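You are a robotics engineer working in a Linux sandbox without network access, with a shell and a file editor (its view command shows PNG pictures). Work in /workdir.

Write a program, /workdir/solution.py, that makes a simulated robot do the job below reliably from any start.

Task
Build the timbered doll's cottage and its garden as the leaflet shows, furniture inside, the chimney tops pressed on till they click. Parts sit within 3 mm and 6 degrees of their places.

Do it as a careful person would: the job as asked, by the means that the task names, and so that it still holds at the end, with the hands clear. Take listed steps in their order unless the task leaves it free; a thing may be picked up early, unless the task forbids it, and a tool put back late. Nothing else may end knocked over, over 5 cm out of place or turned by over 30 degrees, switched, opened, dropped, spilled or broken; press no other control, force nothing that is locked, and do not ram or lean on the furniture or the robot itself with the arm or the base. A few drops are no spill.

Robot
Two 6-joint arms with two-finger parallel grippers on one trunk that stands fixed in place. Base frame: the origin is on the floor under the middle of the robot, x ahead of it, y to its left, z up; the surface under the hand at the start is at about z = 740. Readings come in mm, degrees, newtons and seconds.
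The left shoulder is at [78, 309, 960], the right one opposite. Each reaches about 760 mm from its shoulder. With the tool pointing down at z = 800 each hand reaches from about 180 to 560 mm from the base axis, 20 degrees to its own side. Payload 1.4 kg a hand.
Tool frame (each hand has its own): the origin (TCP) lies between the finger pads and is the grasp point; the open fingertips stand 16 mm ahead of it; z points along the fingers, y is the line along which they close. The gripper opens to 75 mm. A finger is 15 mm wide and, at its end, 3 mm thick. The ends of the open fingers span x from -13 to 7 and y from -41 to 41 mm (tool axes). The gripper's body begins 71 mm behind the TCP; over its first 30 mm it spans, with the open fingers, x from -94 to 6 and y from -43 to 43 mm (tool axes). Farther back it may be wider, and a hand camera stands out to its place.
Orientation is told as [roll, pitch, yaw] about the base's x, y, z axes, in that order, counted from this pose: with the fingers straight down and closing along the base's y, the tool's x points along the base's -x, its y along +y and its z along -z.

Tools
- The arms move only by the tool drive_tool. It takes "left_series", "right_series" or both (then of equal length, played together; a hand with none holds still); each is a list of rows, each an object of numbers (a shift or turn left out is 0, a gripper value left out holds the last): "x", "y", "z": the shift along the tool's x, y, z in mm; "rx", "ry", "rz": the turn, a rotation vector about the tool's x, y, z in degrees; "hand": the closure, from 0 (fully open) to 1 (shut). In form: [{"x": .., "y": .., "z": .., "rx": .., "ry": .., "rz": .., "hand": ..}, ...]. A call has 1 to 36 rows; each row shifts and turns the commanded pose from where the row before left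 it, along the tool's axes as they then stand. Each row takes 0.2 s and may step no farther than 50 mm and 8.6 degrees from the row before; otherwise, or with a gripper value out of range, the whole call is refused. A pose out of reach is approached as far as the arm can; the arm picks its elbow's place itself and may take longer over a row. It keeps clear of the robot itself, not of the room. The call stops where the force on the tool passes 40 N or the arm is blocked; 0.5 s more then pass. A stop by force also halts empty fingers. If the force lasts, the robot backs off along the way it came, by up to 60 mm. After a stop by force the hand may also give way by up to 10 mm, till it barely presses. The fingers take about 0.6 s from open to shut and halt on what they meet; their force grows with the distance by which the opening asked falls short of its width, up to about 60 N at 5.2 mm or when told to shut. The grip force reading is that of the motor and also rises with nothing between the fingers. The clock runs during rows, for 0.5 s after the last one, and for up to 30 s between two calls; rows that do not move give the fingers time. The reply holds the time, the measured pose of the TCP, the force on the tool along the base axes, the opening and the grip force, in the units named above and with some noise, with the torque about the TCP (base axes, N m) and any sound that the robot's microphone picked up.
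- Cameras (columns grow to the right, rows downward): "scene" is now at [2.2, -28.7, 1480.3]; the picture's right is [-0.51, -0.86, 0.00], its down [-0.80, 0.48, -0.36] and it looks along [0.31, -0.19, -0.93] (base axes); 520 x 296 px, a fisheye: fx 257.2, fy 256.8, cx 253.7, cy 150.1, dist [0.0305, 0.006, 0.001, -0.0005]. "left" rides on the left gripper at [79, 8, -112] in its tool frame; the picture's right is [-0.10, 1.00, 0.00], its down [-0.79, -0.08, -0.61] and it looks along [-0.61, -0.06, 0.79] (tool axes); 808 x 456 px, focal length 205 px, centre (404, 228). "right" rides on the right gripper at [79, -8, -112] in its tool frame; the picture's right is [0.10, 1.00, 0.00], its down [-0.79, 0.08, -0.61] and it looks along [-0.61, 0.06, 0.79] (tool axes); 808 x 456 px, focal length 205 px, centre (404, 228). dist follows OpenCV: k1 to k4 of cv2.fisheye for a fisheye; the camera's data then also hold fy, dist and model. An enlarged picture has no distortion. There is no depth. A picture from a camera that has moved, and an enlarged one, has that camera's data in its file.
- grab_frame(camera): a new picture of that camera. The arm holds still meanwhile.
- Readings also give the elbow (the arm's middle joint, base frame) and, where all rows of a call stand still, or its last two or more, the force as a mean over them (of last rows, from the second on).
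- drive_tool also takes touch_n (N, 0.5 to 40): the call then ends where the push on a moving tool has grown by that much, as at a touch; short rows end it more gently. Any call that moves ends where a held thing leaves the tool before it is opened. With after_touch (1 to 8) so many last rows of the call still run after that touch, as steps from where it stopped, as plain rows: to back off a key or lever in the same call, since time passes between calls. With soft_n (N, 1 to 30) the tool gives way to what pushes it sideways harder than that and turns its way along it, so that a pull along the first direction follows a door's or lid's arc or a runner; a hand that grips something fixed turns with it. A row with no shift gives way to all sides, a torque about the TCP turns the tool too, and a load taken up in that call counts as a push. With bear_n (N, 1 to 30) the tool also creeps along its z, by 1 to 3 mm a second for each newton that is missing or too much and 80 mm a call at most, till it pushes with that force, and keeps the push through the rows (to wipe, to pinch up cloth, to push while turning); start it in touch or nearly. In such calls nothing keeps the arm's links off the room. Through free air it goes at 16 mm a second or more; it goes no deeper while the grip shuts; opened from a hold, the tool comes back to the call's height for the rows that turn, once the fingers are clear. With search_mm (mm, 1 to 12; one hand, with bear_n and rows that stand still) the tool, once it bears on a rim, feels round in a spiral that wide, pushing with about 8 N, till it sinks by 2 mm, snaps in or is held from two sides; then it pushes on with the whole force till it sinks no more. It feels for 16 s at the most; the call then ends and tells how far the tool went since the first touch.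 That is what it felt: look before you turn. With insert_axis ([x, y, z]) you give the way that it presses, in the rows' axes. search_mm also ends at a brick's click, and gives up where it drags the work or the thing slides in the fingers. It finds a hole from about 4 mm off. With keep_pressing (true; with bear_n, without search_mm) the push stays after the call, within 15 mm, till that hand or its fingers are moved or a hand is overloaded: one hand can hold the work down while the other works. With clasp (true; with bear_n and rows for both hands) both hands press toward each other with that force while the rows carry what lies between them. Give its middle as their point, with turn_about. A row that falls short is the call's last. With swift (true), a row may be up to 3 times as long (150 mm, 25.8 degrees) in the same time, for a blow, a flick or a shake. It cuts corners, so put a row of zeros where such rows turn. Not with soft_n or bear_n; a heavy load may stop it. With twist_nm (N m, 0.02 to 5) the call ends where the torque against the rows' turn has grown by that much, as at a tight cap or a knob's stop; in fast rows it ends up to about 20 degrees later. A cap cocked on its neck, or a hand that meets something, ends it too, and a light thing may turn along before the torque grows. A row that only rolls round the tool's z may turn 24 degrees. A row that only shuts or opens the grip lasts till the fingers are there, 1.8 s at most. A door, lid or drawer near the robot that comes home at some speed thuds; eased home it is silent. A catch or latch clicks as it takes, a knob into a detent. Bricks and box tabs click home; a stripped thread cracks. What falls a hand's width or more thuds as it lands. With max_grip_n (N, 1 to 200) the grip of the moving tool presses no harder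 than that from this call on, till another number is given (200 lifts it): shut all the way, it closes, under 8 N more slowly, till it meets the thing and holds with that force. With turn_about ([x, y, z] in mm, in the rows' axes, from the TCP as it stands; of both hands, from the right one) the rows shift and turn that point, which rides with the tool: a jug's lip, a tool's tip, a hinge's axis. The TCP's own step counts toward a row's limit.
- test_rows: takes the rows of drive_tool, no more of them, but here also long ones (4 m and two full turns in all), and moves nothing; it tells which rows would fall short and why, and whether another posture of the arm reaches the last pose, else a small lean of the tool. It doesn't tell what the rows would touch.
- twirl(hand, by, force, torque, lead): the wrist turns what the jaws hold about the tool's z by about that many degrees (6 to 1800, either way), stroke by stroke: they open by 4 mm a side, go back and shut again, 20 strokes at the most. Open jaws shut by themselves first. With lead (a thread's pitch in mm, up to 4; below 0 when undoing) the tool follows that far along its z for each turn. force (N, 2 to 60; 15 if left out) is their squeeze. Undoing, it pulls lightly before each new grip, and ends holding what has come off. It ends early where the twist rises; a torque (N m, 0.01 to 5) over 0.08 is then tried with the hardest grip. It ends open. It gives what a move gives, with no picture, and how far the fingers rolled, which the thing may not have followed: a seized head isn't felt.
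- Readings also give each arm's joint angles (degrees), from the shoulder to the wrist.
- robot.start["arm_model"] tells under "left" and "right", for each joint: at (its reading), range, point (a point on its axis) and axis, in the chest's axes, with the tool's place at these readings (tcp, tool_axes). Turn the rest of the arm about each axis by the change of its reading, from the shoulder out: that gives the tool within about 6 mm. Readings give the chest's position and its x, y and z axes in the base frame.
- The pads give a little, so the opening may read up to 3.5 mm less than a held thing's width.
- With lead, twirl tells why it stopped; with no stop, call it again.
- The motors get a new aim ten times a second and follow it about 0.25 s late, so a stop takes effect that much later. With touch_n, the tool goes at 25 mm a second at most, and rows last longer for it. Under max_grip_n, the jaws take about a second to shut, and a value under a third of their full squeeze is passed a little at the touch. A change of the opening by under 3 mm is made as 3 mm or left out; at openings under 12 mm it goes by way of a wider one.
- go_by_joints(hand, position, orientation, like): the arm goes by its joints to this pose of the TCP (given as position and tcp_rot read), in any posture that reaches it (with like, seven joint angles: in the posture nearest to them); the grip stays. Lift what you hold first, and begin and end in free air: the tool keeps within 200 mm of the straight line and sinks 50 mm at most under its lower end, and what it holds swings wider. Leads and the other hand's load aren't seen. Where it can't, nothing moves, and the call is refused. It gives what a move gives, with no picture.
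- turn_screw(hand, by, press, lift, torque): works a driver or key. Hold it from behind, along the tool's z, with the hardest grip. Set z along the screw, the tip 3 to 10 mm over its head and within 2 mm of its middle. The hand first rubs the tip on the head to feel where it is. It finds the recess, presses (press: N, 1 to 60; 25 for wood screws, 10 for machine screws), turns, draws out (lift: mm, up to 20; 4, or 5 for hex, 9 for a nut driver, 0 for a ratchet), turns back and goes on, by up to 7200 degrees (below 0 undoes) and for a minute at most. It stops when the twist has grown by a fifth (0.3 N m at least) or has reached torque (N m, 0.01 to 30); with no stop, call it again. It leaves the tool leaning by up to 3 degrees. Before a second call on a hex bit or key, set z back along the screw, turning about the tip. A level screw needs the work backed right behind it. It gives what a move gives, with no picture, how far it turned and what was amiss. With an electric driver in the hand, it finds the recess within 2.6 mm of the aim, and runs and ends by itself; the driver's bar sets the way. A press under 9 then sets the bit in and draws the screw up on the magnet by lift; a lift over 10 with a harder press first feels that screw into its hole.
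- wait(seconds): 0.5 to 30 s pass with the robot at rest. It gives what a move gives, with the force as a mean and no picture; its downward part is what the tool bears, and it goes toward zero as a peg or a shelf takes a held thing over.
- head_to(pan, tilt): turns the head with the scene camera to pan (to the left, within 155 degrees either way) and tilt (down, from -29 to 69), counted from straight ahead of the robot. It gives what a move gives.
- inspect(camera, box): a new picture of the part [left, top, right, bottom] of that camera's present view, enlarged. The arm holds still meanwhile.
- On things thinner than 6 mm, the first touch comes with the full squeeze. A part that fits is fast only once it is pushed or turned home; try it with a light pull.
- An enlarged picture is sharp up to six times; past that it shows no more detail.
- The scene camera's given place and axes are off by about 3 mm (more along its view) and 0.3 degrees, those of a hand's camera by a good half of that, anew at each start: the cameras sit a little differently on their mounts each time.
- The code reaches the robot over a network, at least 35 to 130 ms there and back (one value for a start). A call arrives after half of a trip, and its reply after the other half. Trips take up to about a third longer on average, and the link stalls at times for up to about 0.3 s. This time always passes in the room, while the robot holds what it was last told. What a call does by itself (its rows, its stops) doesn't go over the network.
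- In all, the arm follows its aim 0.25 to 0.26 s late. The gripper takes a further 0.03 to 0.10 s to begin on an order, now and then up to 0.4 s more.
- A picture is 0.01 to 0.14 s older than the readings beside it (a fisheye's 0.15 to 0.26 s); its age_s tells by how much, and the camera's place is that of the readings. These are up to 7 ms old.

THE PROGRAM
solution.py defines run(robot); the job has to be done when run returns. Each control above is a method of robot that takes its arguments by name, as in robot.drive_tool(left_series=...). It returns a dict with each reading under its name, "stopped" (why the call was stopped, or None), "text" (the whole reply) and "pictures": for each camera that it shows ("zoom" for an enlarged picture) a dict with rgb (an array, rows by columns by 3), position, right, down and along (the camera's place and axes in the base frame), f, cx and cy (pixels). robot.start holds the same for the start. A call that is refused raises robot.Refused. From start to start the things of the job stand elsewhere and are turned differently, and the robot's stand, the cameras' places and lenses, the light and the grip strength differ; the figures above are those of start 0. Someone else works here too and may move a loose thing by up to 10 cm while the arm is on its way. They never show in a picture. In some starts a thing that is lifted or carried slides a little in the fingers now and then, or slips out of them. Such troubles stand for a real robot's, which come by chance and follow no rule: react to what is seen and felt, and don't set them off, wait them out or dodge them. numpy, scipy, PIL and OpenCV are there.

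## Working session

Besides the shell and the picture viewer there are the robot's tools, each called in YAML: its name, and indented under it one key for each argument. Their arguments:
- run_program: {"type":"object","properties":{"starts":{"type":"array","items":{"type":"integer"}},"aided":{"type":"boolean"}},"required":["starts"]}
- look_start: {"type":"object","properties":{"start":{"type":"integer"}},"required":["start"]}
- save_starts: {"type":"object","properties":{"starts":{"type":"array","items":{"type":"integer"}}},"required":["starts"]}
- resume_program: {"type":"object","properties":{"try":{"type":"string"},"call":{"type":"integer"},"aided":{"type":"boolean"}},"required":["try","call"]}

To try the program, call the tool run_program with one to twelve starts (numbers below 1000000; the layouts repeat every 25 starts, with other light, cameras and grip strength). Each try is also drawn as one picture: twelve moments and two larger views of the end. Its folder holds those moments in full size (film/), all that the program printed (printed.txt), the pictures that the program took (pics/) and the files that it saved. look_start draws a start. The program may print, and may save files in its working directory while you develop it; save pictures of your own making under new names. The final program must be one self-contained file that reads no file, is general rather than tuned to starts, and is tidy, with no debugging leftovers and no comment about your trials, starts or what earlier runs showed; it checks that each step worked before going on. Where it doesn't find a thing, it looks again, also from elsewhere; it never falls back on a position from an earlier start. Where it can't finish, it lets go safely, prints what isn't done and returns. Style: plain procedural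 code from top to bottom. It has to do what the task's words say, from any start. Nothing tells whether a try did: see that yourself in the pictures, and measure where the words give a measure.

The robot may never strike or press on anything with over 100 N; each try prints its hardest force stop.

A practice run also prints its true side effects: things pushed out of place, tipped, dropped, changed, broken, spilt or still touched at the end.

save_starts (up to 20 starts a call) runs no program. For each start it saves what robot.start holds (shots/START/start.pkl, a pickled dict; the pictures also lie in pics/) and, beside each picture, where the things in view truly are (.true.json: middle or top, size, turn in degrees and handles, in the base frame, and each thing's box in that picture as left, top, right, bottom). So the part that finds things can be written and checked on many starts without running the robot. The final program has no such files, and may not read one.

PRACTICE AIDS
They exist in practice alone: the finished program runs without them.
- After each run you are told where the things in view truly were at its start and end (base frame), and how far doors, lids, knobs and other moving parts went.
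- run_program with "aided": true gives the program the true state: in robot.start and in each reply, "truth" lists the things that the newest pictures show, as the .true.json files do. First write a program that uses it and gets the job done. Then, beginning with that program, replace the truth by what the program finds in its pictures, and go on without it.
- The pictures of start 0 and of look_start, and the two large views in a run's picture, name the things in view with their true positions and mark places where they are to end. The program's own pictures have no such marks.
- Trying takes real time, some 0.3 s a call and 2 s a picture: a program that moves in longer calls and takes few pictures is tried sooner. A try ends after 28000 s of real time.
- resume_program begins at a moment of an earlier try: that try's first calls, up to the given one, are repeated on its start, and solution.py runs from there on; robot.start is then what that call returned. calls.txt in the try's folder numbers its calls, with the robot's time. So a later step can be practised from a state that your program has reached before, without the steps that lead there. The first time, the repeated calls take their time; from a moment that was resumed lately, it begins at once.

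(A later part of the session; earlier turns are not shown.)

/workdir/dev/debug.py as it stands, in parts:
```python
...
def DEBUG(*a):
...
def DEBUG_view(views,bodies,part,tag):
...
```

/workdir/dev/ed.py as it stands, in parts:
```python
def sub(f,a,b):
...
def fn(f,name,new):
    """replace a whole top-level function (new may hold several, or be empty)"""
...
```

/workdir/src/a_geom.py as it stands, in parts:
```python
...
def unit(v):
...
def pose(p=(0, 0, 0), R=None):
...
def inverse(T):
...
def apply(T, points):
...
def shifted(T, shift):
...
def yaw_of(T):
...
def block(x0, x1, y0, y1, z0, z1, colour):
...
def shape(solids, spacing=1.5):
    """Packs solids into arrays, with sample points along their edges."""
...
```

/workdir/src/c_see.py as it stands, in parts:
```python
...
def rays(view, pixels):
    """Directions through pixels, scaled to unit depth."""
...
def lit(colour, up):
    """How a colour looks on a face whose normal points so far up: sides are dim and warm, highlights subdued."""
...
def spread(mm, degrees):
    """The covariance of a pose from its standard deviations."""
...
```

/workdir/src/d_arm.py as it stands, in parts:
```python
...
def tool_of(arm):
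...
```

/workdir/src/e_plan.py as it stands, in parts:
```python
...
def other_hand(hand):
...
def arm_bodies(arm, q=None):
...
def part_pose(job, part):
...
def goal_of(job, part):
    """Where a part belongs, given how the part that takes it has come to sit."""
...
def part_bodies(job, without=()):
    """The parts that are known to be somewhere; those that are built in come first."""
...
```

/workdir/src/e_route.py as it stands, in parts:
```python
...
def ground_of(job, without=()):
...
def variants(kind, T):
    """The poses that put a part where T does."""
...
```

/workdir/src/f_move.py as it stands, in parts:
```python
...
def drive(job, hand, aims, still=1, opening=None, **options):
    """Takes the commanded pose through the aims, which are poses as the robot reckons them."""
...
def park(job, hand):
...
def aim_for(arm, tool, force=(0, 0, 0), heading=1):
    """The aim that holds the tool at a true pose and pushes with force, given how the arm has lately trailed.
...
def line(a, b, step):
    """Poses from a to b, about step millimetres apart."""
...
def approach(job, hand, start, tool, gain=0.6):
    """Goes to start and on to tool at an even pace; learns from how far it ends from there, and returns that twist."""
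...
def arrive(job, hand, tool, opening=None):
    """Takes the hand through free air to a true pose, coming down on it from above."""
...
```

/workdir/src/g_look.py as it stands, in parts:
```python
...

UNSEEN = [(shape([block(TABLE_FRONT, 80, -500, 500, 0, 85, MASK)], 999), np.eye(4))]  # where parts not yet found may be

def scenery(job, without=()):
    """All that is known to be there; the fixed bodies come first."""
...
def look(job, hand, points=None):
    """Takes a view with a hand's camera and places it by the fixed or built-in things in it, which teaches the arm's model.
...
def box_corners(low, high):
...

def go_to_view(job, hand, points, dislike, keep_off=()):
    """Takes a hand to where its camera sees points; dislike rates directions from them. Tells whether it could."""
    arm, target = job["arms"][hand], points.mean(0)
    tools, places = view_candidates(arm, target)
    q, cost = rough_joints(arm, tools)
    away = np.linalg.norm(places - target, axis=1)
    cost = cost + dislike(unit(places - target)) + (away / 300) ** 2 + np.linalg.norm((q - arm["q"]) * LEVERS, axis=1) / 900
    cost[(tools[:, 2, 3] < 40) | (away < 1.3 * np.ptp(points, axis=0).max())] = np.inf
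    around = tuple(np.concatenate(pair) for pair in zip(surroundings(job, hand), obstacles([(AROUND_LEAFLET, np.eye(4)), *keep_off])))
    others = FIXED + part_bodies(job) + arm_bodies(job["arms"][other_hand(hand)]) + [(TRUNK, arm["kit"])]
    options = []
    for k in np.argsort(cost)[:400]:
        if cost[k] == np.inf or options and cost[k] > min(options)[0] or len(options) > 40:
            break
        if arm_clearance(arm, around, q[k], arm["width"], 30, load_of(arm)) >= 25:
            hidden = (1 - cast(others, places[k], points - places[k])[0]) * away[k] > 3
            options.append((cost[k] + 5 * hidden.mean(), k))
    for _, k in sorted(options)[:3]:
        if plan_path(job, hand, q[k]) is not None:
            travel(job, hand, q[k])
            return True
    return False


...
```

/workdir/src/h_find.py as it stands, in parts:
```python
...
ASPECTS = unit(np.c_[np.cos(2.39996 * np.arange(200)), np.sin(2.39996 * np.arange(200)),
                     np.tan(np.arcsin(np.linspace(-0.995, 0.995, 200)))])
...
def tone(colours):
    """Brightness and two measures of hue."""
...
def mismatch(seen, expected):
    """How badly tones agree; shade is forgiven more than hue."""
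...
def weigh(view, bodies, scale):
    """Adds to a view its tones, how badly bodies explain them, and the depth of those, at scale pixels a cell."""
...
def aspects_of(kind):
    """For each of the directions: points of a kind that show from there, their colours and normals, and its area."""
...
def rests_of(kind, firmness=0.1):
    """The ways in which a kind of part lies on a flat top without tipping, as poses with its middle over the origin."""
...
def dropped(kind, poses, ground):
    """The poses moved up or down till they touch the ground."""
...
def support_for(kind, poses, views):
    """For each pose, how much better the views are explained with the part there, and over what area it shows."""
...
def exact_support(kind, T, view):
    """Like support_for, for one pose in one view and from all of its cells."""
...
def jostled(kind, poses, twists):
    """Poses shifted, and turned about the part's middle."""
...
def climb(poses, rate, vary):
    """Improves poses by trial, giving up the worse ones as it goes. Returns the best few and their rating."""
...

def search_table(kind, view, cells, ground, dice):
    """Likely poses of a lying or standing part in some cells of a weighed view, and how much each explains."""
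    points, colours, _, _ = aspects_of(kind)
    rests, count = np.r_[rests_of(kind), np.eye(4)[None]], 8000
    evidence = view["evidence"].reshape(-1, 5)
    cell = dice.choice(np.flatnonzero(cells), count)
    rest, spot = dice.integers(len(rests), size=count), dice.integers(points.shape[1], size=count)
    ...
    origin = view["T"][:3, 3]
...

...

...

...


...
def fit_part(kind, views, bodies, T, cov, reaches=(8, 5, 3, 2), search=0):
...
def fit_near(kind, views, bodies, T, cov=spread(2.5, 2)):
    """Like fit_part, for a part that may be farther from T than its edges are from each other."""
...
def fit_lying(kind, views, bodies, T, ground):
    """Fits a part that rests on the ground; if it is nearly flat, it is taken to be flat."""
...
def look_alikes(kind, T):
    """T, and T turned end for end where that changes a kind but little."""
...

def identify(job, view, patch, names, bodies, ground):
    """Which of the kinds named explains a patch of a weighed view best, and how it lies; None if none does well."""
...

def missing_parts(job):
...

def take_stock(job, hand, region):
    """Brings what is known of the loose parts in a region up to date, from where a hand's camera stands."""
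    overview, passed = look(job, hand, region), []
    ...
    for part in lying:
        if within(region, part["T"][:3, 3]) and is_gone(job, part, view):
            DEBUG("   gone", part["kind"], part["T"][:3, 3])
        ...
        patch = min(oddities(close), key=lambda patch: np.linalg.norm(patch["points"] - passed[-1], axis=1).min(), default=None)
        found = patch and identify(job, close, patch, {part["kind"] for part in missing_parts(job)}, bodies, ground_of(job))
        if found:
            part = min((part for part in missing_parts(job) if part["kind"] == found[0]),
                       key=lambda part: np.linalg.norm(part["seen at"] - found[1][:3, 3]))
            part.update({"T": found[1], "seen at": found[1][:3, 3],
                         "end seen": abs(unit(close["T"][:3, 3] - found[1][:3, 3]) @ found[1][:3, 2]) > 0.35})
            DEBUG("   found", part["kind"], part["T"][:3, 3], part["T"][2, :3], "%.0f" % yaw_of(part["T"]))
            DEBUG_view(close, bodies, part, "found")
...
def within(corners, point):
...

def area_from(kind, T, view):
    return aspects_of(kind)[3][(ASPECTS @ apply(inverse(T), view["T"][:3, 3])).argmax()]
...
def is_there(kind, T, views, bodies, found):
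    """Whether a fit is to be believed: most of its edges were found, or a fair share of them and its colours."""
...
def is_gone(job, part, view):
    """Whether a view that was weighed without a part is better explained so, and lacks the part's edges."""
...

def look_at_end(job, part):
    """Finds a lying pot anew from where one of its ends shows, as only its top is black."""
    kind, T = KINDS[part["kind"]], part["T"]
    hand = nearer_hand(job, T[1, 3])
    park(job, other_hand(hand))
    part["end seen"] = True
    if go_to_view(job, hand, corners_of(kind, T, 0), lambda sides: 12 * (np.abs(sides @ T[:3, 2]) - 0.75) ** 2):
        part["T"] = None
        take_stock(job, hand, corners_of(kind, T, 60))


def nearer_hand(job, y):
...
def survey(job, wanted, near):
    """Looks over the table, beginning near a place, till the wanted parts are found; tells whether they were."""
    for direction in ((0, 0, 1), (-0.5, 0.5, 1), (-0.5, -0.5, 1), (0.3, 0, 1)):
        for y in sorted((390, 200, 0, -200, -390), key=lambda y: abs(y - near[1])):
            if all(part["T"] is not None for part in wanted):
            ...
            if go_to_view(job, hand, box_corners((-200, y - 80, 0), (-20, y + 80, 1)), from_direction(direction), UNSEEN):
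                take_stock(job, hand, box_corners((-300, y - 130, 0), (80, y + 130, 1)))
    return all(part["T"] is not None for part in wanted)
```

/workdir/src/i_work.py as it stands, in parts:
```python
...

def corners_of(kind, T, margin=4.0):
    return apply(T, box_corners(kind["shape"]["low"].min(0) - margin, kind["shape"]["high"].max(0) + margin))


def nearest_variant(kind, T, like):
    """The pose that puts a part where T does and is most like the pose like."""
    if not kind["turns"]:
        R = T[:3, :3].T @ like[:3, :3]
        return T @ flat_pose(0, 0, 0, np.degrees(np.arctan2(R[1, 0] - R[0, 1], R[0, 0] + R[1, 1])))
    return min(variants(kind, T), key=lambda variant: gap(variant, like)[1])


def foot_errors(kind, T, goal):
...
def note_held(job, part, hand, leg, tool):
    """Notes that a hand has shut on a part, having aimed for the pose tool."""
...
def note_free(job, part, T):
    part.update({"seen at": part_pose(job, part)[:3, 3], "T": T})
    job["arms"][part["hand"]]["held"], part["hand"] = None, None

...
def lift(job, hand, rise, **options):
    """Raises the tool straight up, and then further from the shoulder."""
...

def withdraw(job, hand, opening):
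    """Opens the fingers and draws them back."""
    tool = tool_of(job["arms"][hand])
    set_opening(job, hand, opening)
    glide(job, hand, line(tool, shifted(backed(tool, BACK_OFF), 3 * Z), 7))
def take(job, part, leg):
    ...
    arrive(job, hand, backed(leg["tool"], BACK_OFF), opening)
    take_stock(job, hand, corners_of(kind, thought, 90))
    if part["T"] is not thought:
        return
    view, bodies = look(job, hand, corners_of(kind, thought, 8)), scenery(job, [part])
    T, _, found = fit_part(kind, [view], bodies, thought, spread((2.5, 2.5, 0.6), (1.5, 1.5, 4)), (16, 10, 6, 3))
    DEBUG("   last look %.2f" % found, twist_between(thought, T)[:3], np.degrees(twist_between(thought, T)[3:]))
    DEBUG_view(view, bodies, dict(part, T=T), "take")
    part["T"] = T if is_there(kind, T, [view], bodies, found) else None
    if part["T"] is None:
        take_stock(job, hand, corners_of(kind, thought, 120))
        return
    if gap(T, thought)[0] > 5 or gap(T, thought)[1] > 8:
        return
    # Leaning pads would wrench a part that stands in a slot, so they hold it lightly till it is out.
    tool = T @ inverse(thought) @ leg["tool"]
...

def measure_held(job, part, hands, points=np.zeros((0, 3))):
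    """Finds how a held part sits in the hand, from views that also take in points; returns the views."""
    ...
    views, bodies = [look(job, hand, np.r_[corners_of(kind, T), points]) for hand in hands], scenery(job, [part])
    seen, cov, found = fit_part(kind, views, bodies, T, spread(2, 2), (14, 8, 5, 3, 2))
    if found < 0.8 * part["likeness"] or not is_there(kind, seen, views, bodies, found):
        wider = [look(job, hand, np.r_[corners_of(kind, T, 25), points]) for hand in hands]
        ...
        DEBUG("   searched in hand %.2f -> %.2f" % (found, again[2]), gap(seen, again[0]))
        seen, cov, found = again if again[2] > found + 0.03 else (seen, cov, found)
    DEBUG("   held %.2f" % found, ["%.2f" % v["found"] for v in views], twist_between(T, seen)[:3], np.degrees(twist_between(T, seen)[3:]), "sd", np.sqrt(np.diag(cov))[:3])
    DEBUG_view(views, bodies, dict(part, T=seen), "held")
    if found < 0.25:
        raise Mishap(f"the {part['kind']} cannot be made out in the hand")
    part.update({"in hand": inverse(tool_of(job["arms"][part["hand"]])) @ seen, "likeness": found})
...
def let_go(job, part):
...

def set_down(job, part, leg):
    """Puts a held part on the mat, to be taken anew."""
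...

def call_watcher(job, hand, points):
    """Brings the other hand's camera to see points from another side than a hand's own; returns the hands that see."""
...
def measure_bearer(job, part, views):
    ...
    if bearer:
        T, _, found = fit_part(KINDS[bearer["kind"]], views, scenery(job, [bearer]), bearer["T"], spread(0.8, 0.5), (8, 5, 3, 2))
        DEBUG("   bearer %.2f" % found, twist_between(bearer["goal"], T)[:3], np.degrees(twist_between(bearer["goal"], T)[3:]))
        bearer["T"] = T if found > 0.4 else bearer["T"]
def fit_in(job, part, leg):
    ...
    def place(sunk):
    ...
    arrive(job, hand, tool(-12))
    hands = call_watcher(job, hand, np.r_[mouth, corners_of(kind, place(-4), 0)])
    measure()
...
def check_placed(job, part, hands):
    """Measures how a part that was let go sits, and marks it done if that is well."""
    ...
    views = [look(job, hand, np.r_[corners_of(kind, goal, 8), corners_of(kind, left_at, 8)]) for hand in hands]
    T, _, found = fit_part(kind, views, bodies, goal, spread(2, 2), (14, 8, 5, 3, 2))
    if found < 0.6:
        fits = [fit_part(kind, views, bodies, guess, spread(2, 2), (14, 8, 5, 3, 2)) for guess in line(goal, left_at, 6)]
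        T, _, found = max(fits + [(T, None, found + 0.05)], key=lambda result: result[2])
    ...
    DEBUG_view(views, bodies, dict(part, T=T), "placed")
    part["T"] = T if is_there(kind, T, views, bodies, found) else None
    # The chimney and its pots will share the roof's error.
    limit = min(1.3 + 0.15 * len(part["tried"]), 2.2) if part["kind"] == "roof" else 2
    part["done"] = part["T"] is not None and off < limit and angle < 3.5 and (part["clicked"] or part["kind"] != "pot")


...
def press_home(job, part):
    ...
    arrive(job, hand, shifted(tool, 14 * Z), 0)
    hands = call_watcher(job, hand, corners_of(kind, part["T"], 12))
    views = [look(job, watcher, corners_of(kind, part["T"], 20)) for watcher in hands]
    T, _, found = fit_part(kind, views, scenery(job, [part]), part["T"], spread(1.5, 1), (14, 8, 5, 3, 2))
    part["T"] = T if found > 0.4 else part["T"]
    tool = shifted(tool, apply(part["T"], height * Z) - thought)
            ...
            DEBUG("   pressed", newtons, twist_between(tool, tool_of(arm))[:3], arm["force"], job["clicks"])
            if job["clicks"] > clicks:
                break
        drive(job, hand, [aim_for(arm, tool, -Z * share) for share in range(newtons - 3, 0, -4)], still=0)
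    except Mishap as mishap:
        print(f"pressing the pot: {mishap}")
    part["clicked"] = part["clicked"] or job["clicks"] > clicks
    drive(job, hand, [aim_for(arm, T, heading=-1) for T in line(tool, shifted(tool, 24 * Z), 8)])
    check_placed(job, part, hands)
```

```bash
cd /workdir && cat dev/debug.py dev/lib.py dev/x2.py dev/f9.py dev/build.py dev/ed.py dev/sum.py; python3 dev/sum.py 038
```

```text
# executed inside lib's namespace
STATE={'calls':0,'job':None,'log':None,'t0':time.time(),'pics':True}
class Counting:
    def __init__(s,r): s.r=r;s.start=r.start;s.Refused=r.Refused
    def __getattr__(s,n):
        f=getattr(s.r,n)
        def g(*a,**k):
            STATE['calls']+=1;return f(*a,**k)
        return g
def DEBUG(*a):
    if STATE['log'] is None: print(*a);return
    print('%4d'%STATE['calls'],*a,file=STATE['log'],flush=True)
def DEBUG_call(job,hand,n):
    r=job['reply'];a=job['arms'][hand]
    extra=[l for l in r['text'].split('\n') if not l.startswith(('stops so far','clock','left_','right_','chest','head','left joints','right joints'))]
    if extra or r['stopped']: DEBUG('   REPLY',hand,r['stopped'],extra)
    if STATE['log']: print(STATE['calls'],r['clock'],hand,n,tool_of(a)[:3,3],'q',a['q'],'dq',solve_joints(a,a['aim'])[0]-a['q'],'lag',twist_between(chain(a,a['q'])[0],a['aim'])[:3],'F',a['force'],'w',a['width'],file=STATE['moves'],flush=True)
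def _shapes():
    d={'K'+k:v['shape'] for k,v in KINDS.items()}
    for nm,L in (('F',[f for f,_ in FIXED]),('FM',FINGER_MASKS),('FS',FINGER_SHAPES),('L',LINK_MASKS),('P',[PALM_MASK])):
        d.update({nm+str(i):f for i,f in enumerate(L)})
    return d
_make_view=make_view
def make_view(picture,T): return dict(_make_view(picture,T),call=STATE['calls'])
def DEBUG_view(views,bodies,part,tag):
    if not STATE['pics'] or STATE['log'] is None: return
    views=views if isinstance(views,list) else [views];names={id(f):n for n,f in _shapes().items()}
    os.makedirs('dbg',exist_ok=True)
    pickle.dump({'views':[{k:v for k,v in w.items() if k not in('image','evidence','level')} for w in views],'bodies':[(names[id(f)],T) for f,T in bodies],'kind':part['kind'],'T':part['T'],'tag':tag,'first':STATE.get('first',0)},
       open('dbg/%04d_%s_%s.pkl'%(STATE['calls'],part['kind'].replace(' ',''),tag),'wb'))
def picture_files(run):
    calls=[int(l.split()[0]) for l in open(run+'/calls.txt') if 'inspect' in l or 'grab_frame' in l]
    fs=sorted((f for f in glob.glob(run+'/pics/*.png') if not os.path.basename(f).startswith('000')),key=lambda f:int(os.path.basename(f).split('_')[0]))
    return dict(zip(calls[::-1],fs[::-1]))
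def load_case(path):
    c=pickle.load(open(path,'rb'));S=_shapes();run=os.path.dirname(os.path.dirname(os.path.abspath(path)))
    c['bodies']=[(S[n],T) for n,T in c['bodies']]
    for v in c['views']:
        v['image']=cv2.GaussianBlur(cv2.imread(picture_files(run)[v['call']])[...,::-1].astype(np.float32),(0,0),.7)
    return c
def case_picture(c,T=None,scale=1,full=False):
    B=c['bodies']+[(KINDS[c['kind']]['shape'],c['T'] if T is None else T)]
    return [overlay(v,B,None if full else [len(B)-1],scale=scale) for v in c['views']]
def DEBUG_save(job,tag):
    if STATE['log'] is None: return
    DEBUG('SAVED',tag,'clock %.0f real %.0f cpu %.0f'%(job['reply']['clock'],time.time()-STATE['t0'],time.process_time()))
    pickle.dump({k:v for k,v in job.items() if k not in('robot','ground','overview')},open('job%d.pkl'%STATE['calls'],'wb'))
    if STATE.get('stop')==tag: raise SystemExit
def DEBUG_leg(job,part,L):
    tl=lambda T:np.degrees(np.arccos(-T[2,2]))
    if L is None: DEBUG(part['kind'],'NO LEG');return
    n=L.get('then',L)
    DEBUG(part['kind'],L['to'],('%s w%.1f tilt %.0f lean %.0f total %.1f at %s then %s'%(L['hand'],L['width'],tl(L['tool']),L['lean'],L['total'],part['T'][:3,3].round(),n['to']) if L['to']=='take' else ''),
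      ('tilt %.0f lean %.0f cost %.1f sunk %s'%(tl(n['tool']),n['lean'],n['cost'],n.get('sunk')) if n['to']!='hand' else ''))
    if L['to']!='take': DEBUG_save(job,'held')
def dev_run(robot,resume=None,stop=None,body=None):
    STATE.update(log=open('log.txt','w'),moves=open('moves.txt','w'),stop=stop,t0=time.time());robot=Counting(robot)
    try:
        if resume and robot.start['clock']>1:
            cands=[]
            for run,call in resume:
                f=glob.glob('/workdir/runs/%s*/job%d.pkl'%(run,call))[0];job=pickle.load(open(f,'rb'));cands.append((abs(job['reply']['clock']-robot.start['clock']),f,call,job))
            _,f,call,job=min(cands,key=lambda c:c[0])
            for part in job['parts']: part.setdefault('tried',[])
            STATE['calls']=call;job['robot']=robot;DEBUG('resumed',f)
        else:
            job=new_job(robot);get_bearings(job)
        (body or build)(job)
    except SystemExit: pass
    DEBUG('END cpu %.0f real %.0f'%(time.process_time(),time.time()-STATE['t0']))

def DEBUG_look(hand,view,T,sure):
    d=twist_between(view['T'],T)
    if STATE['log']: print(STATE['calls'],'LOOK',hand,'f %.0f found %.2f'%(view['f'],view['found']),d[:3],np.degrees(d[3:]),'sd',np.sqrt(np.diag(sure))[:3],file=STATE['moves'],flush=True)
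import builtins
def print(*a,**k):
    if STATE['log'] is not None and 'file' not in k: return builtins.print('%4d'%STATE['calls'],'PRINT',*a,file=STATE['log'],flush=True)
    builtins.print(*a,**k)
import glob,pickle,sys,time,os
for _k in('OMP','OPENBLAS','MKL'): os.environ[_k+'_NUM_THREADS']='1'
for _f in sorted(glob.glob('/workdir/src/[a-y]_*.py')): exec(compile(open(_f).read(),_f,'exec'))
cv2.setNumThreads(1);np.set_printoptions(precision=2,suppress=True,linewidth=160)
def render(view,bodies,step=1):
    w,h=view['size'];g=np.mgrid[0:h:step,0:w:step];px=np.c_[g[1].ravel(),g[0].ravel()].astype(float)
    out=np.concatenate([(lambda r:lit(r[1],r[2][:,2:]))(cast(bodies,view['T'][:3,3],rays(view,px[i:i+20000]))) for i in range(0,len(px),20000)])
    return out.reshape(g.shape[1:]+(3,))
def bgr(im,gamma=1): return np.ascontiguousarray((255*(np.clip(im,0,255)/255.)**gamma).astype(np.uint8)[...,::-1])
def overlay(view,bodies,wanted=None,scale=2,gamma=.75,crop=None):
    im=cv2.resize(bgr(view['image'],gamma),None,fx=scale,fy=scale,interpolation=cv2.INTER_CUBIC)
    e=visible_edges(view,bodies,range(len(bodies)) if wanted is None else wanted,pitch=2,most=4000)
    if len(e['at']):
        px=project(view,edge_points(e,bodies))[0]
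        off,q=edge_matches(view,e,px,3);r,w=pick_matches(off,q,np.zeros(len(px)),1.)
        for p,ww in zip(px,w):
            cv2.circle(im,tuple(int(v) for v in ((p+.5)*scale-.5)*16),12,(255,255,0) if ww>.1 else (255,0,255),-1,cv2.LINE_AA,4)
    if crop is not None:
        c=(project(view,np.array(crop[0],float))[0]*scale).astype(int);r=crop[1]
        im=cv2.getRectSubPix(im,(2*r,2*r),(float(c[0]),float(c[1])))
    return im
from mont import mont
def ortho(views,z,x0,x1,y0,y1,s=2.,grid=50):
    xs=np.arange(x1,x0,-1/s);ys=np.arange(y1,y0,-1/s)
    G=np.stack(np.broadcast_arrays(xs[:,None],ys[None,:],z),-1);out=np.zeros(G.shape,np.float32);best=np.zeros(G.shape[:2])
    for v in views:
        px,d=project(v,G);m=np.minimum(px,v['size']-1-px).min(-1);im=cv2.remap(v['image'],px.astype(np.float32),None,cv2.INTER_LINEAR)
        k=(m>best)&(d>0);out[k]=im[k];best[k]=m[k]
    im=bgr(out,.8)
    if grid:
        for x in range(int(x0//grid+1)*grid,int(x1),grid): cv2.putText(im,str(x),(0,int((x1-x)*s)+4),0,.4,(255,0,0));cv2.line(im,(35,int((x1-x)*s)),(45,int((x1-x)*s)),(255,0,0))
        for y in range(int(y0//grid+1)*grid,int(y1),grid): cv2.putText(im,str(y),(int((y1-y)*s)-10,10),0,.4,(255,0,0));cv2.line(im,(int((y1-y)*s),14),(int((y1-y)*s),24),(255,0,0))
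        for x in range(int(x0//grid+1)*grid,int(x1),grid):
            for y in range(int(y0//grid+1)*grid,int(y1),grid): cv2.drawMarker(im,(int((y1-y)*s),int((x1-x)*s)),(255,0,0),0,5)
    return im
def planeview(view,T,a,b,c,val,ra,rb,s=6.,grid=10,gamma=.6):
    """rectify on plane coord c=val of frame T; image right = axis a, image up = axis b"""
    u=np.arange(ra[0],ra[1],1/s);w=np.arange(rb[1],rb[0],-1/s);G=np.zeros((len(w),len(u),3));G[...,a]=u[None];G[...,b]=w[:,None];G[...,c]=val
    px=project(view,apply(T,G))[0];im=bgr(cv2.remap(view['image'],px.astype(np.float32),None,cv2.INTER_CUBIC),gamma)
    for x in range(int(ra[0]//grid+1)*grid,int(ra[1]),grid):
        cv2.putText(im,str(x),(int((x-ra[0])*s)-8,10),0,.35,(255,0,0))
        for y in range(int(rb[0]//grid+1)*grid,int(rb[1]),grid):
            cv2.drawMarker(im,(int((x-ra[0])*s),int((rb[1]-y)*s)),(0,0,255),0,4);cv2.putText(im,str(y),(0,int((rb[1]-y)*s)+4),0,.35,(255,0,0))
    return im
exec(compile(open('/workdir/dev/debug.py').read(),'/workdir/dev/debug.py','exec'))
from lib import *
def row(a,b):
    tw=twist_between(a,b);return dict(zip(("x","y","z","rx","ry","rz"),np.r_[tw[:3]@a[:3,:3],np.degrees(tw[3:]@a[:3,:3])].tolist()))
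def probe(job):
    robot=job['robot'];hand='left';arm=job['arms'][hand];out=[]
    travel(job,hand,solve_joints(arm,pose((330,100,900),DOWN))[0],20)
    DEBUG(gap(arm['aim'],chain(arm,arm['q'])[0]))
    def limit(R,z,y=0):
        lo,hi=120,300;why=''
        for _ in range(7):
            x=(lo+hi)/2;T=pose(np.array([x,y,z])-16*R[:,2],R)
            r=robot.test_rows(**{hand+'_series':[row(arm['aim'],pose((300,y,z+40),R)),row(pose((300,y,z+40),R),T)]})['text']
            if 'short' in r: lo=x;why=r
            else: hi=x
        out.append((R,z,y,hi,why,arm['width']))
        return '%.0f%s'%(hi,'' if 'body' in why else '*')
    for w in (20,75):
        set_opening(job,hand,w)
        for yaw,t in ((0,0),(0,8),(0,15),(0,22),(-90,0),(-90,15),(-45,15),(45,15),(90,15),(-170,0)):
            DEBUG('w',w,'yaw',yaw,'t',t,[limit(turn(Y,t)@turn(Z,yaw)@DOWN,z) for z in ((748,770,800,830,860,885) if w==20 else (748,830))])
    pickle.dump(out,open('probe.pkl','wb'))
    DEBUG({k:v for k,v in robot.start.items() if k not in('pictures','arm_model','text')}.keys(),robot.start['arm_model'].keys(),robot.start['arm_model']['left'].keys())
"""f9.py JOBFILE index: why no leg"""
from lib import *
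def tilt(T): return np.degrees(np.arccos(-T[2,2]))
job=pickle.load(open(sys.argv[1],'rb'))
for i in map(int,sys.argv[2:]):
    for p in job['parts'][:i]: p['T']=p['goal']
    part=job['parts'][i];kind=KINDS[part['kind']];grips=grips_of(kind);grounds=widened(ground_of(job,[part]));print(part['kind'],part['T'][:3,3],'up',part['T'][:3,2],len(grips['G']),job['kit'][:3,3])
    for h,arm in job['arms'].items():
        a=stances(arm,grips,variants(kind,part['T']),rise_at(part,part['T']),None,LEANS);b=stances(arm,grips,variants(kind,part['T']),rise_at(part,part['T']),grounds,LEANS)
        fits=[arm_fits(job,part,h,b['tool'][g],grips['width'][g]) for g in np.flatnonzero(np.isfinite(b['cost']))]
        c=stances(arm,grips,variants(kind,part['goal']),20);d=goal_stances(job,part,arm,grips,grounds);k=np.flatnonzero(np.isfinite(d['cost']))
        f2=[arm_fits(job,part,h,d['tool'][g],grips['width'][g]) for g in k]
        print(' ',h,'pick reach',np.isfinite(a['cost']).sum(),'room',np.isfinite(b['cost']).sum(),'fits',sum(fits),'| goal reach',np.isfinite(c['cost']).sum(),'room',len(k),'fits',sum(f2),'tilts',sorted({int(round(tilt(d['tool'][g]))) for g in k}))
import glob,re,ast
text=''.join(open(f).read().rstrip('\n')+'\n'+('' if i else '') for i,f in enumerate(sorted(glob.glob('/workdir/src/[a-y]_*.py'))))
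lines=[l for l in text.split('\n') if not re.match(r'\s*DEBUG\w*\(',l)]
text='\n'.join(lines)
text=re.sub(r'\n+(# -{70,}\n# [A-Z])',r'\n\n\n\1',text)
assert 'DEBUG' not in text
ast.parse(text)
open('/workdir/solution.py','w').write(text)
print(len(text.split('\n')),'lines')
def sub(f,a,b):
    f='/workdir/src/'+f.removesuffix('.py')+'.py';s=open(f).read();assert s.count(a)==1,(f,s.count(a),a);open(f,'w').write(s.replace(a,b))
def fn(f,name,new):
    """replace a whole top-level function (new may hold several, or be empty)"""
    import re
    f='/workdir/src/'+f.removesuffix('.py')+'.py';s=open(f).read();a=s.index('\ndef %s('%name)+1;m=re.search(r'\n\n\n(?=\S)',s[a:]);b=a+m.end() if m else len(s)
    new=new.strip('\n');open(f,'w').write(s[:a]+(new+('\n\n\n' if m else '\n') if new else '')+s[b:])
import sys,glob,re
# sum.py RUN [starts]  one line per part: calls, legs, retries, mishaps
for d in sorted(glob.glob('/workdir/runs/%s_start*'%sys.argv[1]),key=lambda d:int(d.split('start')[1])):
    s=d.split('start')[1]
    if sys.argv[2:] and s not in sys.argv[2].split(','): continue
    out=[];last=0;legs='';mis=[];pl='';end=''
    def flush(name,c):
        global last,legs,mis,pl
        odd=legs not in('tG','') or mis or c-last>75
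        out.append('%s%s'%(name[:5]+(':%d'%c if odd else ''),('[%s %d%s%s]'%(legs[:14],c-last,pl,' !'+','.join(dict.fromkeys(mis)) if mis else '') if odd else '')))
        last=c;legs='';mis=[];pl=''
    for l in open(d+'/log.txt'):
        m=re.match(r'\s*(\d+) (.*)',l)
        if not m: continue
        c,t=int(m[1]),m[2]
        if t.startswith('SAVED') and not t.startswith('SAVED held'):
            nm=t.split(' clock')[0][6:];end=' clock'+t.split(' clock')[1]
            if nm in('calibrated','surveyed'): out.append('%s:%d'%(nm[:4],c));last=c
            else: flush(nm,c)
        elif re.match(r'[a-z][a-z ]+ (take|goal|table|hand) ',t) and not t.startswith(('PRINT','MISHAP')): legs+={'take':'t','goal':'G','table':'T','hand':'H'}[re.match(r'[a-z ]+? (take|goal|table|hand) ',t)[1]]
        elif 'NO LEG' in t: legs+='N'
        elif t.startswith(('MISHAP','PRINT')): mis.append(re.sub(r'^(MISHAP|PRINT) \S+ (the )?','',t)[:34])
        elif t.strip().startswith('placed'): pl=' p'+t.split()[3]
        elif t.strip().startswith('over the pot'): legs+='P'
    if legs or mis: flush('END',c)
    print('S'+s,' '.join(out),end)
S0 cali:45 surv:92 stair:169[tTtG 77 p0.89] firep:241[tTtG 72 p0.31] END:700[tttttt 459]  clock 445 real 342 cpu 77
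S1 cali:45 surv:118 stair:430[tGGGTTTtGGHTTt 312 p0.80] firep long  side  side  door windo windo loft cot:840[tTtG 77 p1.13] gable gable roof chimn pot:1263[tttTtGPtGGGGGG 253 p2.83] pot:1403[tGGGGGGGGGGGGG 140] barre tree:1481[tttttHHHHHHHHH 45] fence:1507[tttttttttttttt 26] fence  clock 3812 real 3836 cpu 1616
S5 cali:46 surv:76 stair firep long  side  side  door windo windo END:414[tttttttttttttt 8]  clock 734 real 588 cpu 110
S8 cali:46 surv:96 stair firep long  side  side  door windo windo loft cot:513[ttTtG 54 p1.21] gable gable roof chimn pot:916[tTtTHHHHHHHHHH 241] pot:1193[tTHHHHHHHHHHHH 277] barre tree:1310[tttttG 81 p0.60] fence fence  clock 2715 real 2004 cpu 363
S12 cali:46 surv:146  clock 266 real 238 cpu 75
S14 cali:46 surv:113 stair:247[tGGGGGTtttG 134 p0.48] firep long  side :369[tGG 42 p0.23] side  door windo windo loft cot:665[ttG 54 p0.72] gable gable roof:795[ttG 46 p1.15] chimn pot:1048[tTttGGGGGGGGGG 211] pot:1843[tGPtttG 795 p1.06] barre:2077[ttttttTHHHTHTH 234] tree:2191[ttttttG 114 p0.32] fence fence  clock 4074 real 3047 cpu 843
```

```bash
cd /workdir && cp -r src /workdir/dev/src_ctx9 && cat > dev/t.py <<'EOF'
import sys;sys.path.insert(0,'/workdir/dev')
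from ed import *
fn('h_find','search_table','''
def guesses_in(kind, view, cells, dice):
    """Poses of a lying or standing part that put some spot of it where cells of a weighed view have that spot's colour."""
    points, colours, _, _ = aspects_of(kind)
    rests, count = np.r_[rests_of(kind), np.eye(4)[None]], 8000
    evidence = view["evidence"].reshape(-1, 5)
    cell = dice.choice(np.flatnonzero(cells), count)
    rest, spot = dice.integers(len(rests), size=count), dice.integers(points.shape[1], size=count)
    aspect = (rests[:, 2, :3] @ ASPECTS.T).argmax(1)[rest]
    best = np.argsort(mismatch(evidence[cell, :3], tone(lit(colours[aspect, spot], 1))) - evidence[cell, 3] + dice.random(count))[:2000]
    poses = jostled(kind, rests[rest[best]], np.outer(dice.uniform(0, 2 * np.pi, len(best)), np.eye(6)[5]))
    anchors = np.einsum("ijk,ik->ij", poses[:, :3, :3], points[aspect, spot][best]) + poses[:, :3, 3]
    sight = rays(view, np.c_[np.divmod(cell[best], view["evidence"].shape[1])][:, ::-1] * view["scale"])
    origin = view["T"][:3, 3]
    poses[:, :3, 3] += origin + sight * (anchors[:, 2:] - origin[2]) / np.minimum(sight[:, 2:], -0.01) - anchors
    return poses


def guesses_around(kind, rest, middle, dice):
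    """Poses of a part that lies in one way with its middle near a point."""
    twists = np.c_[dice.normal(middle, 1 + kind["size"] / 8, (700, 3)), np.zeros((700, 2)), dice.uniform(0, 2 * np.pi, 700)]
    return jostled(kind, np.tile(rest, (700, 1, 1)), twists)


def settle(name, guesses, views, ground, dice):
    """Improves guesses at how a kind of part rests on the ground. Returns the unlike ones as rating, name and pose."""
    kind = KINDS[name]
    level = np.concatenate([variants(kind, rest)[:, 2, :3] for rest in [*rests_of(kind), np.eye(4)]])

    def rate(trials):
        total, _ = support_for(kind, trials, views)
        tilt = 1 - (trials[:, 2, :3] @ level.T).max(1)
        return total - np.abs(total) * np.minimum(0.5 * tilt, 0.2)

    def vary(trials, step):
        twists = dice.normal(0, step, (len(trials), 6)) * np.r_[[1.5 + kind["size"] / 12] * 3, 0.15, 0.15, 0.3]
        twists[:, 3:5] *= dice.random((len(trials), 1)) < 0.35
        return dropped(kind, jostled(kind, trials, twists), ground)

    poses, ratings = climb(dropped(kind, guesses, ground), rate, vary)
    return [(ratings[k], name, T) for k, T in enumerate(poses)
            if all(gap(T, same)[1] > 15 for better in poses[:k] for alike in look_alikes(kind, better) for same in variants(kind, alike))]
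''')
fn('h_find','identify','''
def merit(kind, T, views, found):
    """How well a fit explains weighed views; 0 if it is not to be believed."""
    total, shown = np.sum([exact_support(kind, T, view) for view in views], 0)
    whole = np.mean([area_from(kind, T, view) for view in views])
    DEBUG("       %.0f q %.2f shown %.2f found %.2f" % (total, total / (shown + 1), shown / whole, found), T[:3, 3], T[2, :3], "%.0f" % yaw_of(T))
    return total * (0.5 + found) * (found > 0.4 and total > 0.5 * shown and shown > 0.5 * whole)


def best_fit(trials, views, bodies, ground):
    """Fits the best of some rated poses and their look-alikes; returns the merit, name and pose of the winner."""
    trials, results = sorted(trials, key=lambda trial: -trial[0]), [(0, None, None)]
    for rating, name, guess in trials[:2 + len(views)]:
        for T in look_alikes(KINDS[name], guess) if rating > 0.8 * trials[0][0] else ():
            T, found = fit_lying(KINDS[name], views, bodies, T, ground)
            results.append((merit(KINDS[name], T, views, found) * (1 + 0.15 / len(views) ** 2 * (T[2, 2] > 0.85)), name, T))
    return max(results, key=lambda result: result[0])


def identify(job, view, patch, names, bodies):
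    """Which of the kinds named explains a patch of a weighed view best, and how it lies; None for both if none does well."""
    view, ground, trials = dict(view, evidence=view["evidence"].copy()), ground_of(job), []
    elsewhere = cv2.dilate(np.uint8(patch["cells"]), np.ones((15, 15))) == 0
    view["evidence"][elsewhere & view["level"], 3] *= 0.4
    for name in names:
        areas = aspects_of(KINDS[name])[3]
        if np.median(areas) / 6 < patch["area"] < areas.max() * 4:
            trials += settle(name, guesses_in(KINDS[name], view, patch["cells"], job["dice"]), [view], ground, job["dice"])
    return best_fit(trials, [view], bodies, ground)[1:]
''')
sub('h_find','''        found = patch and identify(job, close, patch, {part["kind"] for part in missing_parts(job)}, bodies, ground_of(job))
        if found:
            part = min((part for part in missing_parts(job) if part["kind"] == found[0]),
                       key=lambda part: np.linalg.norm(part["seen at"] - found[1][:3, 3]))
            part.update({"T": found[1], "seen at": found[1][:3, 3],
                         "end seen": abs(unit(close["T"][:3, 3] - found[1][:3, 3]) @ found[1][:3, 2]) > 0.35})
''','''        name, T = identify(job, close, patch, sorted({part["kind"] for part in missing_parts(job)}), bodies) if patch else (None, None)
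        if name:
            part = min((part for part in missing_parts(job) if part["kind"] == name),
                       key=lambda part: np.linalg.norm(part["seen at"] - T[:3, 3]))
            part.update({"T": T, "seen at": T[:3, 3], "examined": False, "doubted": False})
''')
sub('h_find','''def take_stock(job, hand, region):
    """Brings what is known of the loose parts in a region up to date, from where a hand's camera stands."""''','''def take_stock(job, hand, region, but=None):
    """Brings what is known of the loose parts in a region, but for one, up to date from where a hand's camera stands."""''')
sub('h_find','''        if within(region, part["T"][:3, 3]) and is_gone(job, part, view):''','''        if part is not but and within(region, part["T"][:3, 3]) and is_gone(job, part, view):''')
fn('h_find','look_at_end','''
def pose_from(job, part, views):
    """How a part lies near where it was thought to, judged from several views; None if it is not there."""
    kind, bodies, ground, dice = KINDS[part["kind"]], scenery(job, [part]), ground_of(job, [part]), job["dice"]
    views, middle = [weigh(view, bodies, 4) for view in views], apply(part["T"], kind["middle"])
    trials = [trial for rest in [*rests_of(kind), np.eye(4)]
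              for trial in settle(part["kind"], guesses_around(kind, rest, middle, dice), views, ground, dice)[:1]]
    rating, _, T = best_fit(trials, views, bodies, ground)
    same, _, found = fit_near(kind, views, bodies, part["T"])
    return same if merit(kind, same, views, found) > 1.05 * rating else T


def examine(job, part):
    """Finds a loose part anew from two sides, as one view can mislead."""
    kind, T, sides, views = KINDS[part["kind"]], part["T"], np.zeros((0, 3)), []
    hand = nearer_hand(job, T[1, 3])
    park(job, other_hand(hand))
    for _ in range(2):
        if go_to_view(job, hand, corners_of(kind, T, -2), lambda ways: 12 * (ways[:, 2] - 0.7) ** 2 + 7 * ((ways @ sides.T) ** 2).sum(1)):
            views.append(look(job, hand, corners_of(kind, T, 14)))
            sides = np.r_[sides, [unit((views[-1]["T"] - T)[:3, 3] * [1, 1, 0])]]
    part.update({"T": pose_from(job, part, views) if views else T, "examined": True, "seen at": T[:3, 3]})
    DEBUG("   examined", part["kind"], len(views), "lost" if part["T"] is None else gap(T, nearest_variant(kind, part["T"], T)))
    DEBUG_view(views, scenery(job, [part]), dict(part, T=T if part["T"] is None else part["T"]), "examined")
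    if part["T"] is None:
        take_stock(job, hand, corners_of(kind, T, 120))
''')
sub('h_find','''    for direction in ((0, 0, 1), (-0.5, 0.5, 1), (-0.5, -0.5, 1), (0.3, 0, 1)):
''','''    for direction, back in (((0, 0, 1), 80), ((-0.5, 0.5, 1), 135), ((-0.5, -0.5, 1), 135), ((0.3, 0, 1), 135)):
''')
sub('h_find','box_corners((-300, y - 130, 0), (80, y + 130, 1))','box_corners((-300, y - 130, 0), (back, y + 130, 1))')
sub('g_look','block(TABLE_FRONT, 80, -500, 500, 0, 85, MASK)','block(TABLE_FRONT, 135, -500, 500, 0, 85, MASK)')
sub('g_look','''    others = FIXED + part_bodies(job) + arm_bodies(job["arms"][other_hand(hand)]) + [(TRUNK, arm["kit"])]
''','''    other = job["arms"][other_hand(hand)]
    others = FIXED + part_bodies(job, [other["held"], subject]) + arm_bodies(other) + [(TRUNK, arm["kit"])]
''')
sub('g_look','def go_to_view(job, hand, points, dislike, keep_off=()):','def go_to_view(job, hand, points, dislike, keep_off=(), subject=None):')
sub('h_find','''        if go_to_view(job, hand, corners_of(kind, T, -2), lambda ways: 12 * (ways[:, 2] - 0.7) ** 2 + 7 * ((ways @ sides.T) ** 2).sum(1)):
''','''        if go_to_view(job, hand, spots_on(kind, T), dislike, subject=part):
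''')
sub('h_find','''    hand = nearer_hand(job, T[1, 3])
    park(job, other_hand(hand))
    for _ in range(2):
''','''    hand = nearer_hand(job, T[1, 3])

    def dislike(directions):
        return 12 * (directions[:, 2] - 0.7) ** 2 + 7 * ((directions @ sides.T) ** 2).sum(1)

    park(job, other_hand(hand))
    for _ in range(2):
''')
sub('h_find','''def area_from(kind, T, view):''','''def corners_of(kind, T, margin=4.0):
    return apply(T, box_corners(kind["shape"]["low"].min(0) - margin, kind["shape"]["high"].max(0) + margin))


def spots_on(kind, T):
    """Some points on a part that are not near its lowest."""
    points = apply(T, kind["skin"])
    points = points[points[:, 2] > points[:, 2].min() + 2]
    return points[np.linspace(0, len(points) - 1, 24).astype(int)]


def area_from(kind, T, view):''')
fn('i_work','corners_of','')
# take
sub('i_work','''    take_stock(job, hand, corners_of(kind, thought, 90))
    if part["T"] is not thought:
        return
    view, bodies = look(job, hand, corners_of(kind, thought, 8)), scenery(job, [part])
    T, _, found = fit_part(kind, [view], bodies, thought, spread((2.5, 2.5, 0.6), (1.5, 1.5, 4)), (16, 10, 6, 3))
''','''    take_stock(job, hand, corners_of(kind, thought, 90), part)
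    view, bodies = look(job, hand, corners_of(kind, thought, 8)), scenery(job, [part])
    T, _, found = fit_near(kind, [view], bodies, thought, spread((1.5, 1.5, 0.5), (1, 1, 2.5)))
''')
sub('i_work','''    part["T"] = T if is_there(kind, T, [view], bodies, found) else None
    if part["T"] is None:
        take_stock(job, hand, corners_of(kind, thought, 120))
        return
    if gap(T, thought)[0] > 5 or gap(T, thought)[1] > 8:
        return
''','''    if not is_there(kind, T, [view], bodies, found) or gap(T, thought)[0] > 5 or gap(T, thought)[1] > 8:
        part["doubted"] = not part["doubted"]
        if part["doubted"]:
            part["examined"] = False
            return
        # It has just been found there again, so this camera is at fault.
        T = thought
    part.update({"T": T, "doubted": False})
''')
sub('i_work','''        withdraw(job, hand, opening)
        return
    note_held(job, part, hand, leg, tool)
''','''        part["examined"] = False
        withdraw(job, hand, opening)
        return
    note_held(job, part, hand, leg, tool)
''')
sub('i_work','''    part.update({"seen at": part_pose(job, part)[:3, 3], "T": T})
''','''    part.update({"seen at": part_pose(job, part)[:3, 3], "T": T, "examined": False})
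''')
sub('i_work','''def measure_held(''','''def is_pinched(job, part, T):
    """Whether a part at T would have anything between the pads."""
    x, y, z = apply(inverse(tool_of(job["arms"][part["hand"]])) @ T, KINDS[part["kind"]]["skin"]).T
    between = y[(np.abs(z) < 16) & (x < FINGER_FRONT) & (x > np.interp(z, *np.array(FINGER)[::-1, :2].T))]
    return len(between) > 0 and abs(between.max() + between.min()) < 5


def measure_held(''')
sub('i_work','''    seen, cov, found = fit_part(kind, views, bodies, T, spread(2, 2), (14, 8, 5, 3, 2))
''','''    seen, cov, found = fit_near(kind, views, bodies, T, spread(2, 2))
''')
sub('i_work','''        seen, cov, found = again if again[2] > found + 0.03 else (seen, cov, found)
''','''        if again[2] > max(found + 0.1, 0.45) and is_pinched(job, part, again[0]) and is_there(kind, again[0], views, bodies, again[2]):
            seen, cov, found = again
''')
sub('i_work','''    if found < 0.25:
''','''    if found < 0.3:
''')
fn('i_work','set_down','''
def set_down(job, part, leg, blindly=False):
    """Puts a held part on the mat, to be taken anew."""
    hand = part["hand"]
    arm = job["arms"][hand]
    arrive(job, hand, shifted(leg["tool"], 18 * Z))
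    if not blindly:
        measure_held(job, part, [hand])
    tool = leg["T"] @ inverse(part["in hand"])
    if gap(tool, leg["tool"])[0] > 6 or gap(tool, leg["tool"])[1] > 8:
        return
    approach(job, hand, shifted(tool, 24 * Z), shifted(tool, 6 * Z))
    drive(job, hand, [aim_for(arm, T) for T in line(shifted(tool, 6 * Z), tool, 3)] + [aim_for(arm, tool, -2 * Z)])
    let_go(job, part)
    part["T"] = leg["T"]
    lift(job, hand, 0)
''')
fn('i_work','call_watcher','''
def call_watcher(job, hand, part, points):
    """Brings the other hand's camera to see a part, by points, from another side than a hand's own; returns the hands that see.

    A turned part shows well enough from straight across, where the fingers hide less of it.
    """
    helper, arm = other_hand(hand), job["arms"][hand]
    own = unit(((tool_of(arm) @ arm["mount"])[:3, 3] - points.mean(0)) * [1, 1, not KINDS[part["kind"]]["turns"]])
    return [hand] + [helper] * go_to_view(job, helper, points, lambda sides: 4 * (sides @ own) ** 2 + 2.5 * sides[:, 2] ** 2, subject=part)
''')
sub('i_work','call_watcher(job, hand, np.r_[mouth, corners_of(kind, place(-4), 0)])','''call_watcher(job, hand, part, np.r_[mouth, corners_of(kind, place(-4), 0) if kind["turns"] else spots_on(kind, place(-12))])''')
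sub('i_work','call_watcher(job, hand, corners_of(kind, part["T"], 12))','call_watcher(job, hand, part, spots_on(kind, part["T"]))')
sub('g_look','''part_bodies(job, [other["held"], subject])''','''part_bodies(job, [subject])''')
sub('i_work','''        T, _, found = fit_part(KINDS[bearer["kind"]], views, scenery(job, [bearer]), bearer["T"], spread(0.8, 0.5), (8, 5, 3, 2))
''','''        T, _, found = fit_near(KINDS[bearer["kind"]], views, scenery(job, [bearer]), bearer["T"], spread(0.8, 0.5))
''')
sub('i_work','''    T, _, found = fit_part(kind, views, bodies, goal, spread(2, 2), (14, 8, 5, 3, 2))
    if found < 0.6:
''','''    T, _, found = fit_near(kind, views, bodies, goal, spread(2, 2))
    if found < 0.6:
''')
sub('i_work','''    part["T"] = T if is_there(kind, T, views, bodies, found) else None
    # The chimney and its pots will share the roof's error.
    limit = min(1.3 + 0.15 * len(part["tried"]), 2.2) if part["kind"] == "roof" else 2
    part["done"] = part["T"] is not None and off < limit and angle < 3.5 and (part["clicked"] or part["kind"] != "pot")
''','''    there = is_there(kind, T, views, bodies, found)
    # The chimney and its pots will share the roof's error.
    limit = min(1.3 + 0.15 * len(part["tried"]), 2.2) if part["kind"] == "roof" else 2
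    part.update({"T": T if there else goal, "examined": there,
                 "done": there and off < limit and angle < 3.5 and part["kind"] != "pot"})
''')
sub('i_work','''    T, _, found = fit_part(kind, views, scenery(job, [part]), part["T"], spread(1.5, 1), (14, 8, 5, 3, 2))
''','''    T, _, found = fit_near(kind, views, scenery(job, [part]), part["T"], spread(1.5, 1))
''')
sub('i_work','''    part["clicked"] = part["clicked"] or job["clicks"] > clicks
    drive(job, hand, [aim_for(arm, T, heading=-1) for T in line(tool, shifted(tool, 24 * Z), 8)])
    check_placed(job, part, hands)''','''    if job["clicks"] > clicks:
        part.update({"T": goal_of(job, part), "done": True})
    drive(job, hand, [aim_for(arm, T, heading=-1) for T in line(tool, shifted(tool, 24 * Z), 8)])
    if part["done"]:
        measure_bearer(job, part, [look(job, watcher, corners_of(kind, part["T"], 30)) for watcher in hands])
        part["T"] = goal_of(job, part)
    else:
        check_placed(job, part, hands)''')
EOF
python3 dev/t.py && grep -n "nearest_variant" src/h_find.py; sed -n 1,236p src/c_see.py | grep -n "^def "
```

```text
387:    DEBUG("   examined", part["kind"], len(views), "lost" if part["T"] is None else gap(T, nearest_variant(kind, part["T"], T)))
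8:def camera_pose(picture):
14:def make_view(picture, T):
22:def project(view, points):
29:def rays(view, pixels):
35:def sample(view, pixels):
43:def lit(colour, up):
49:def cast(bodies, origin, directions):
82:def visible_edges(view, bodies, wanted, pitch=5.0, most=900):
112:def edge_points(edges, bodies):
120:def edge_response(view, edges, pixel, reach):
133:def colour_miss(ratio, darker, brighter, hue_scale):
139:def edge_matches(view, edges, pixel, reach):
151:def edge_gradient(view, points, normal):
158:def pick_matches(offset, quality, moved, sigma):
166:def spread(mm, degrees):
171:def best_shift(view, edges, pixel, reach):
185:def view_slack(view, point):
193:def fit(views, bodies, wanted, T, cov, camera=False, reaches=(5, 3, 2), search=0, most=900):
```

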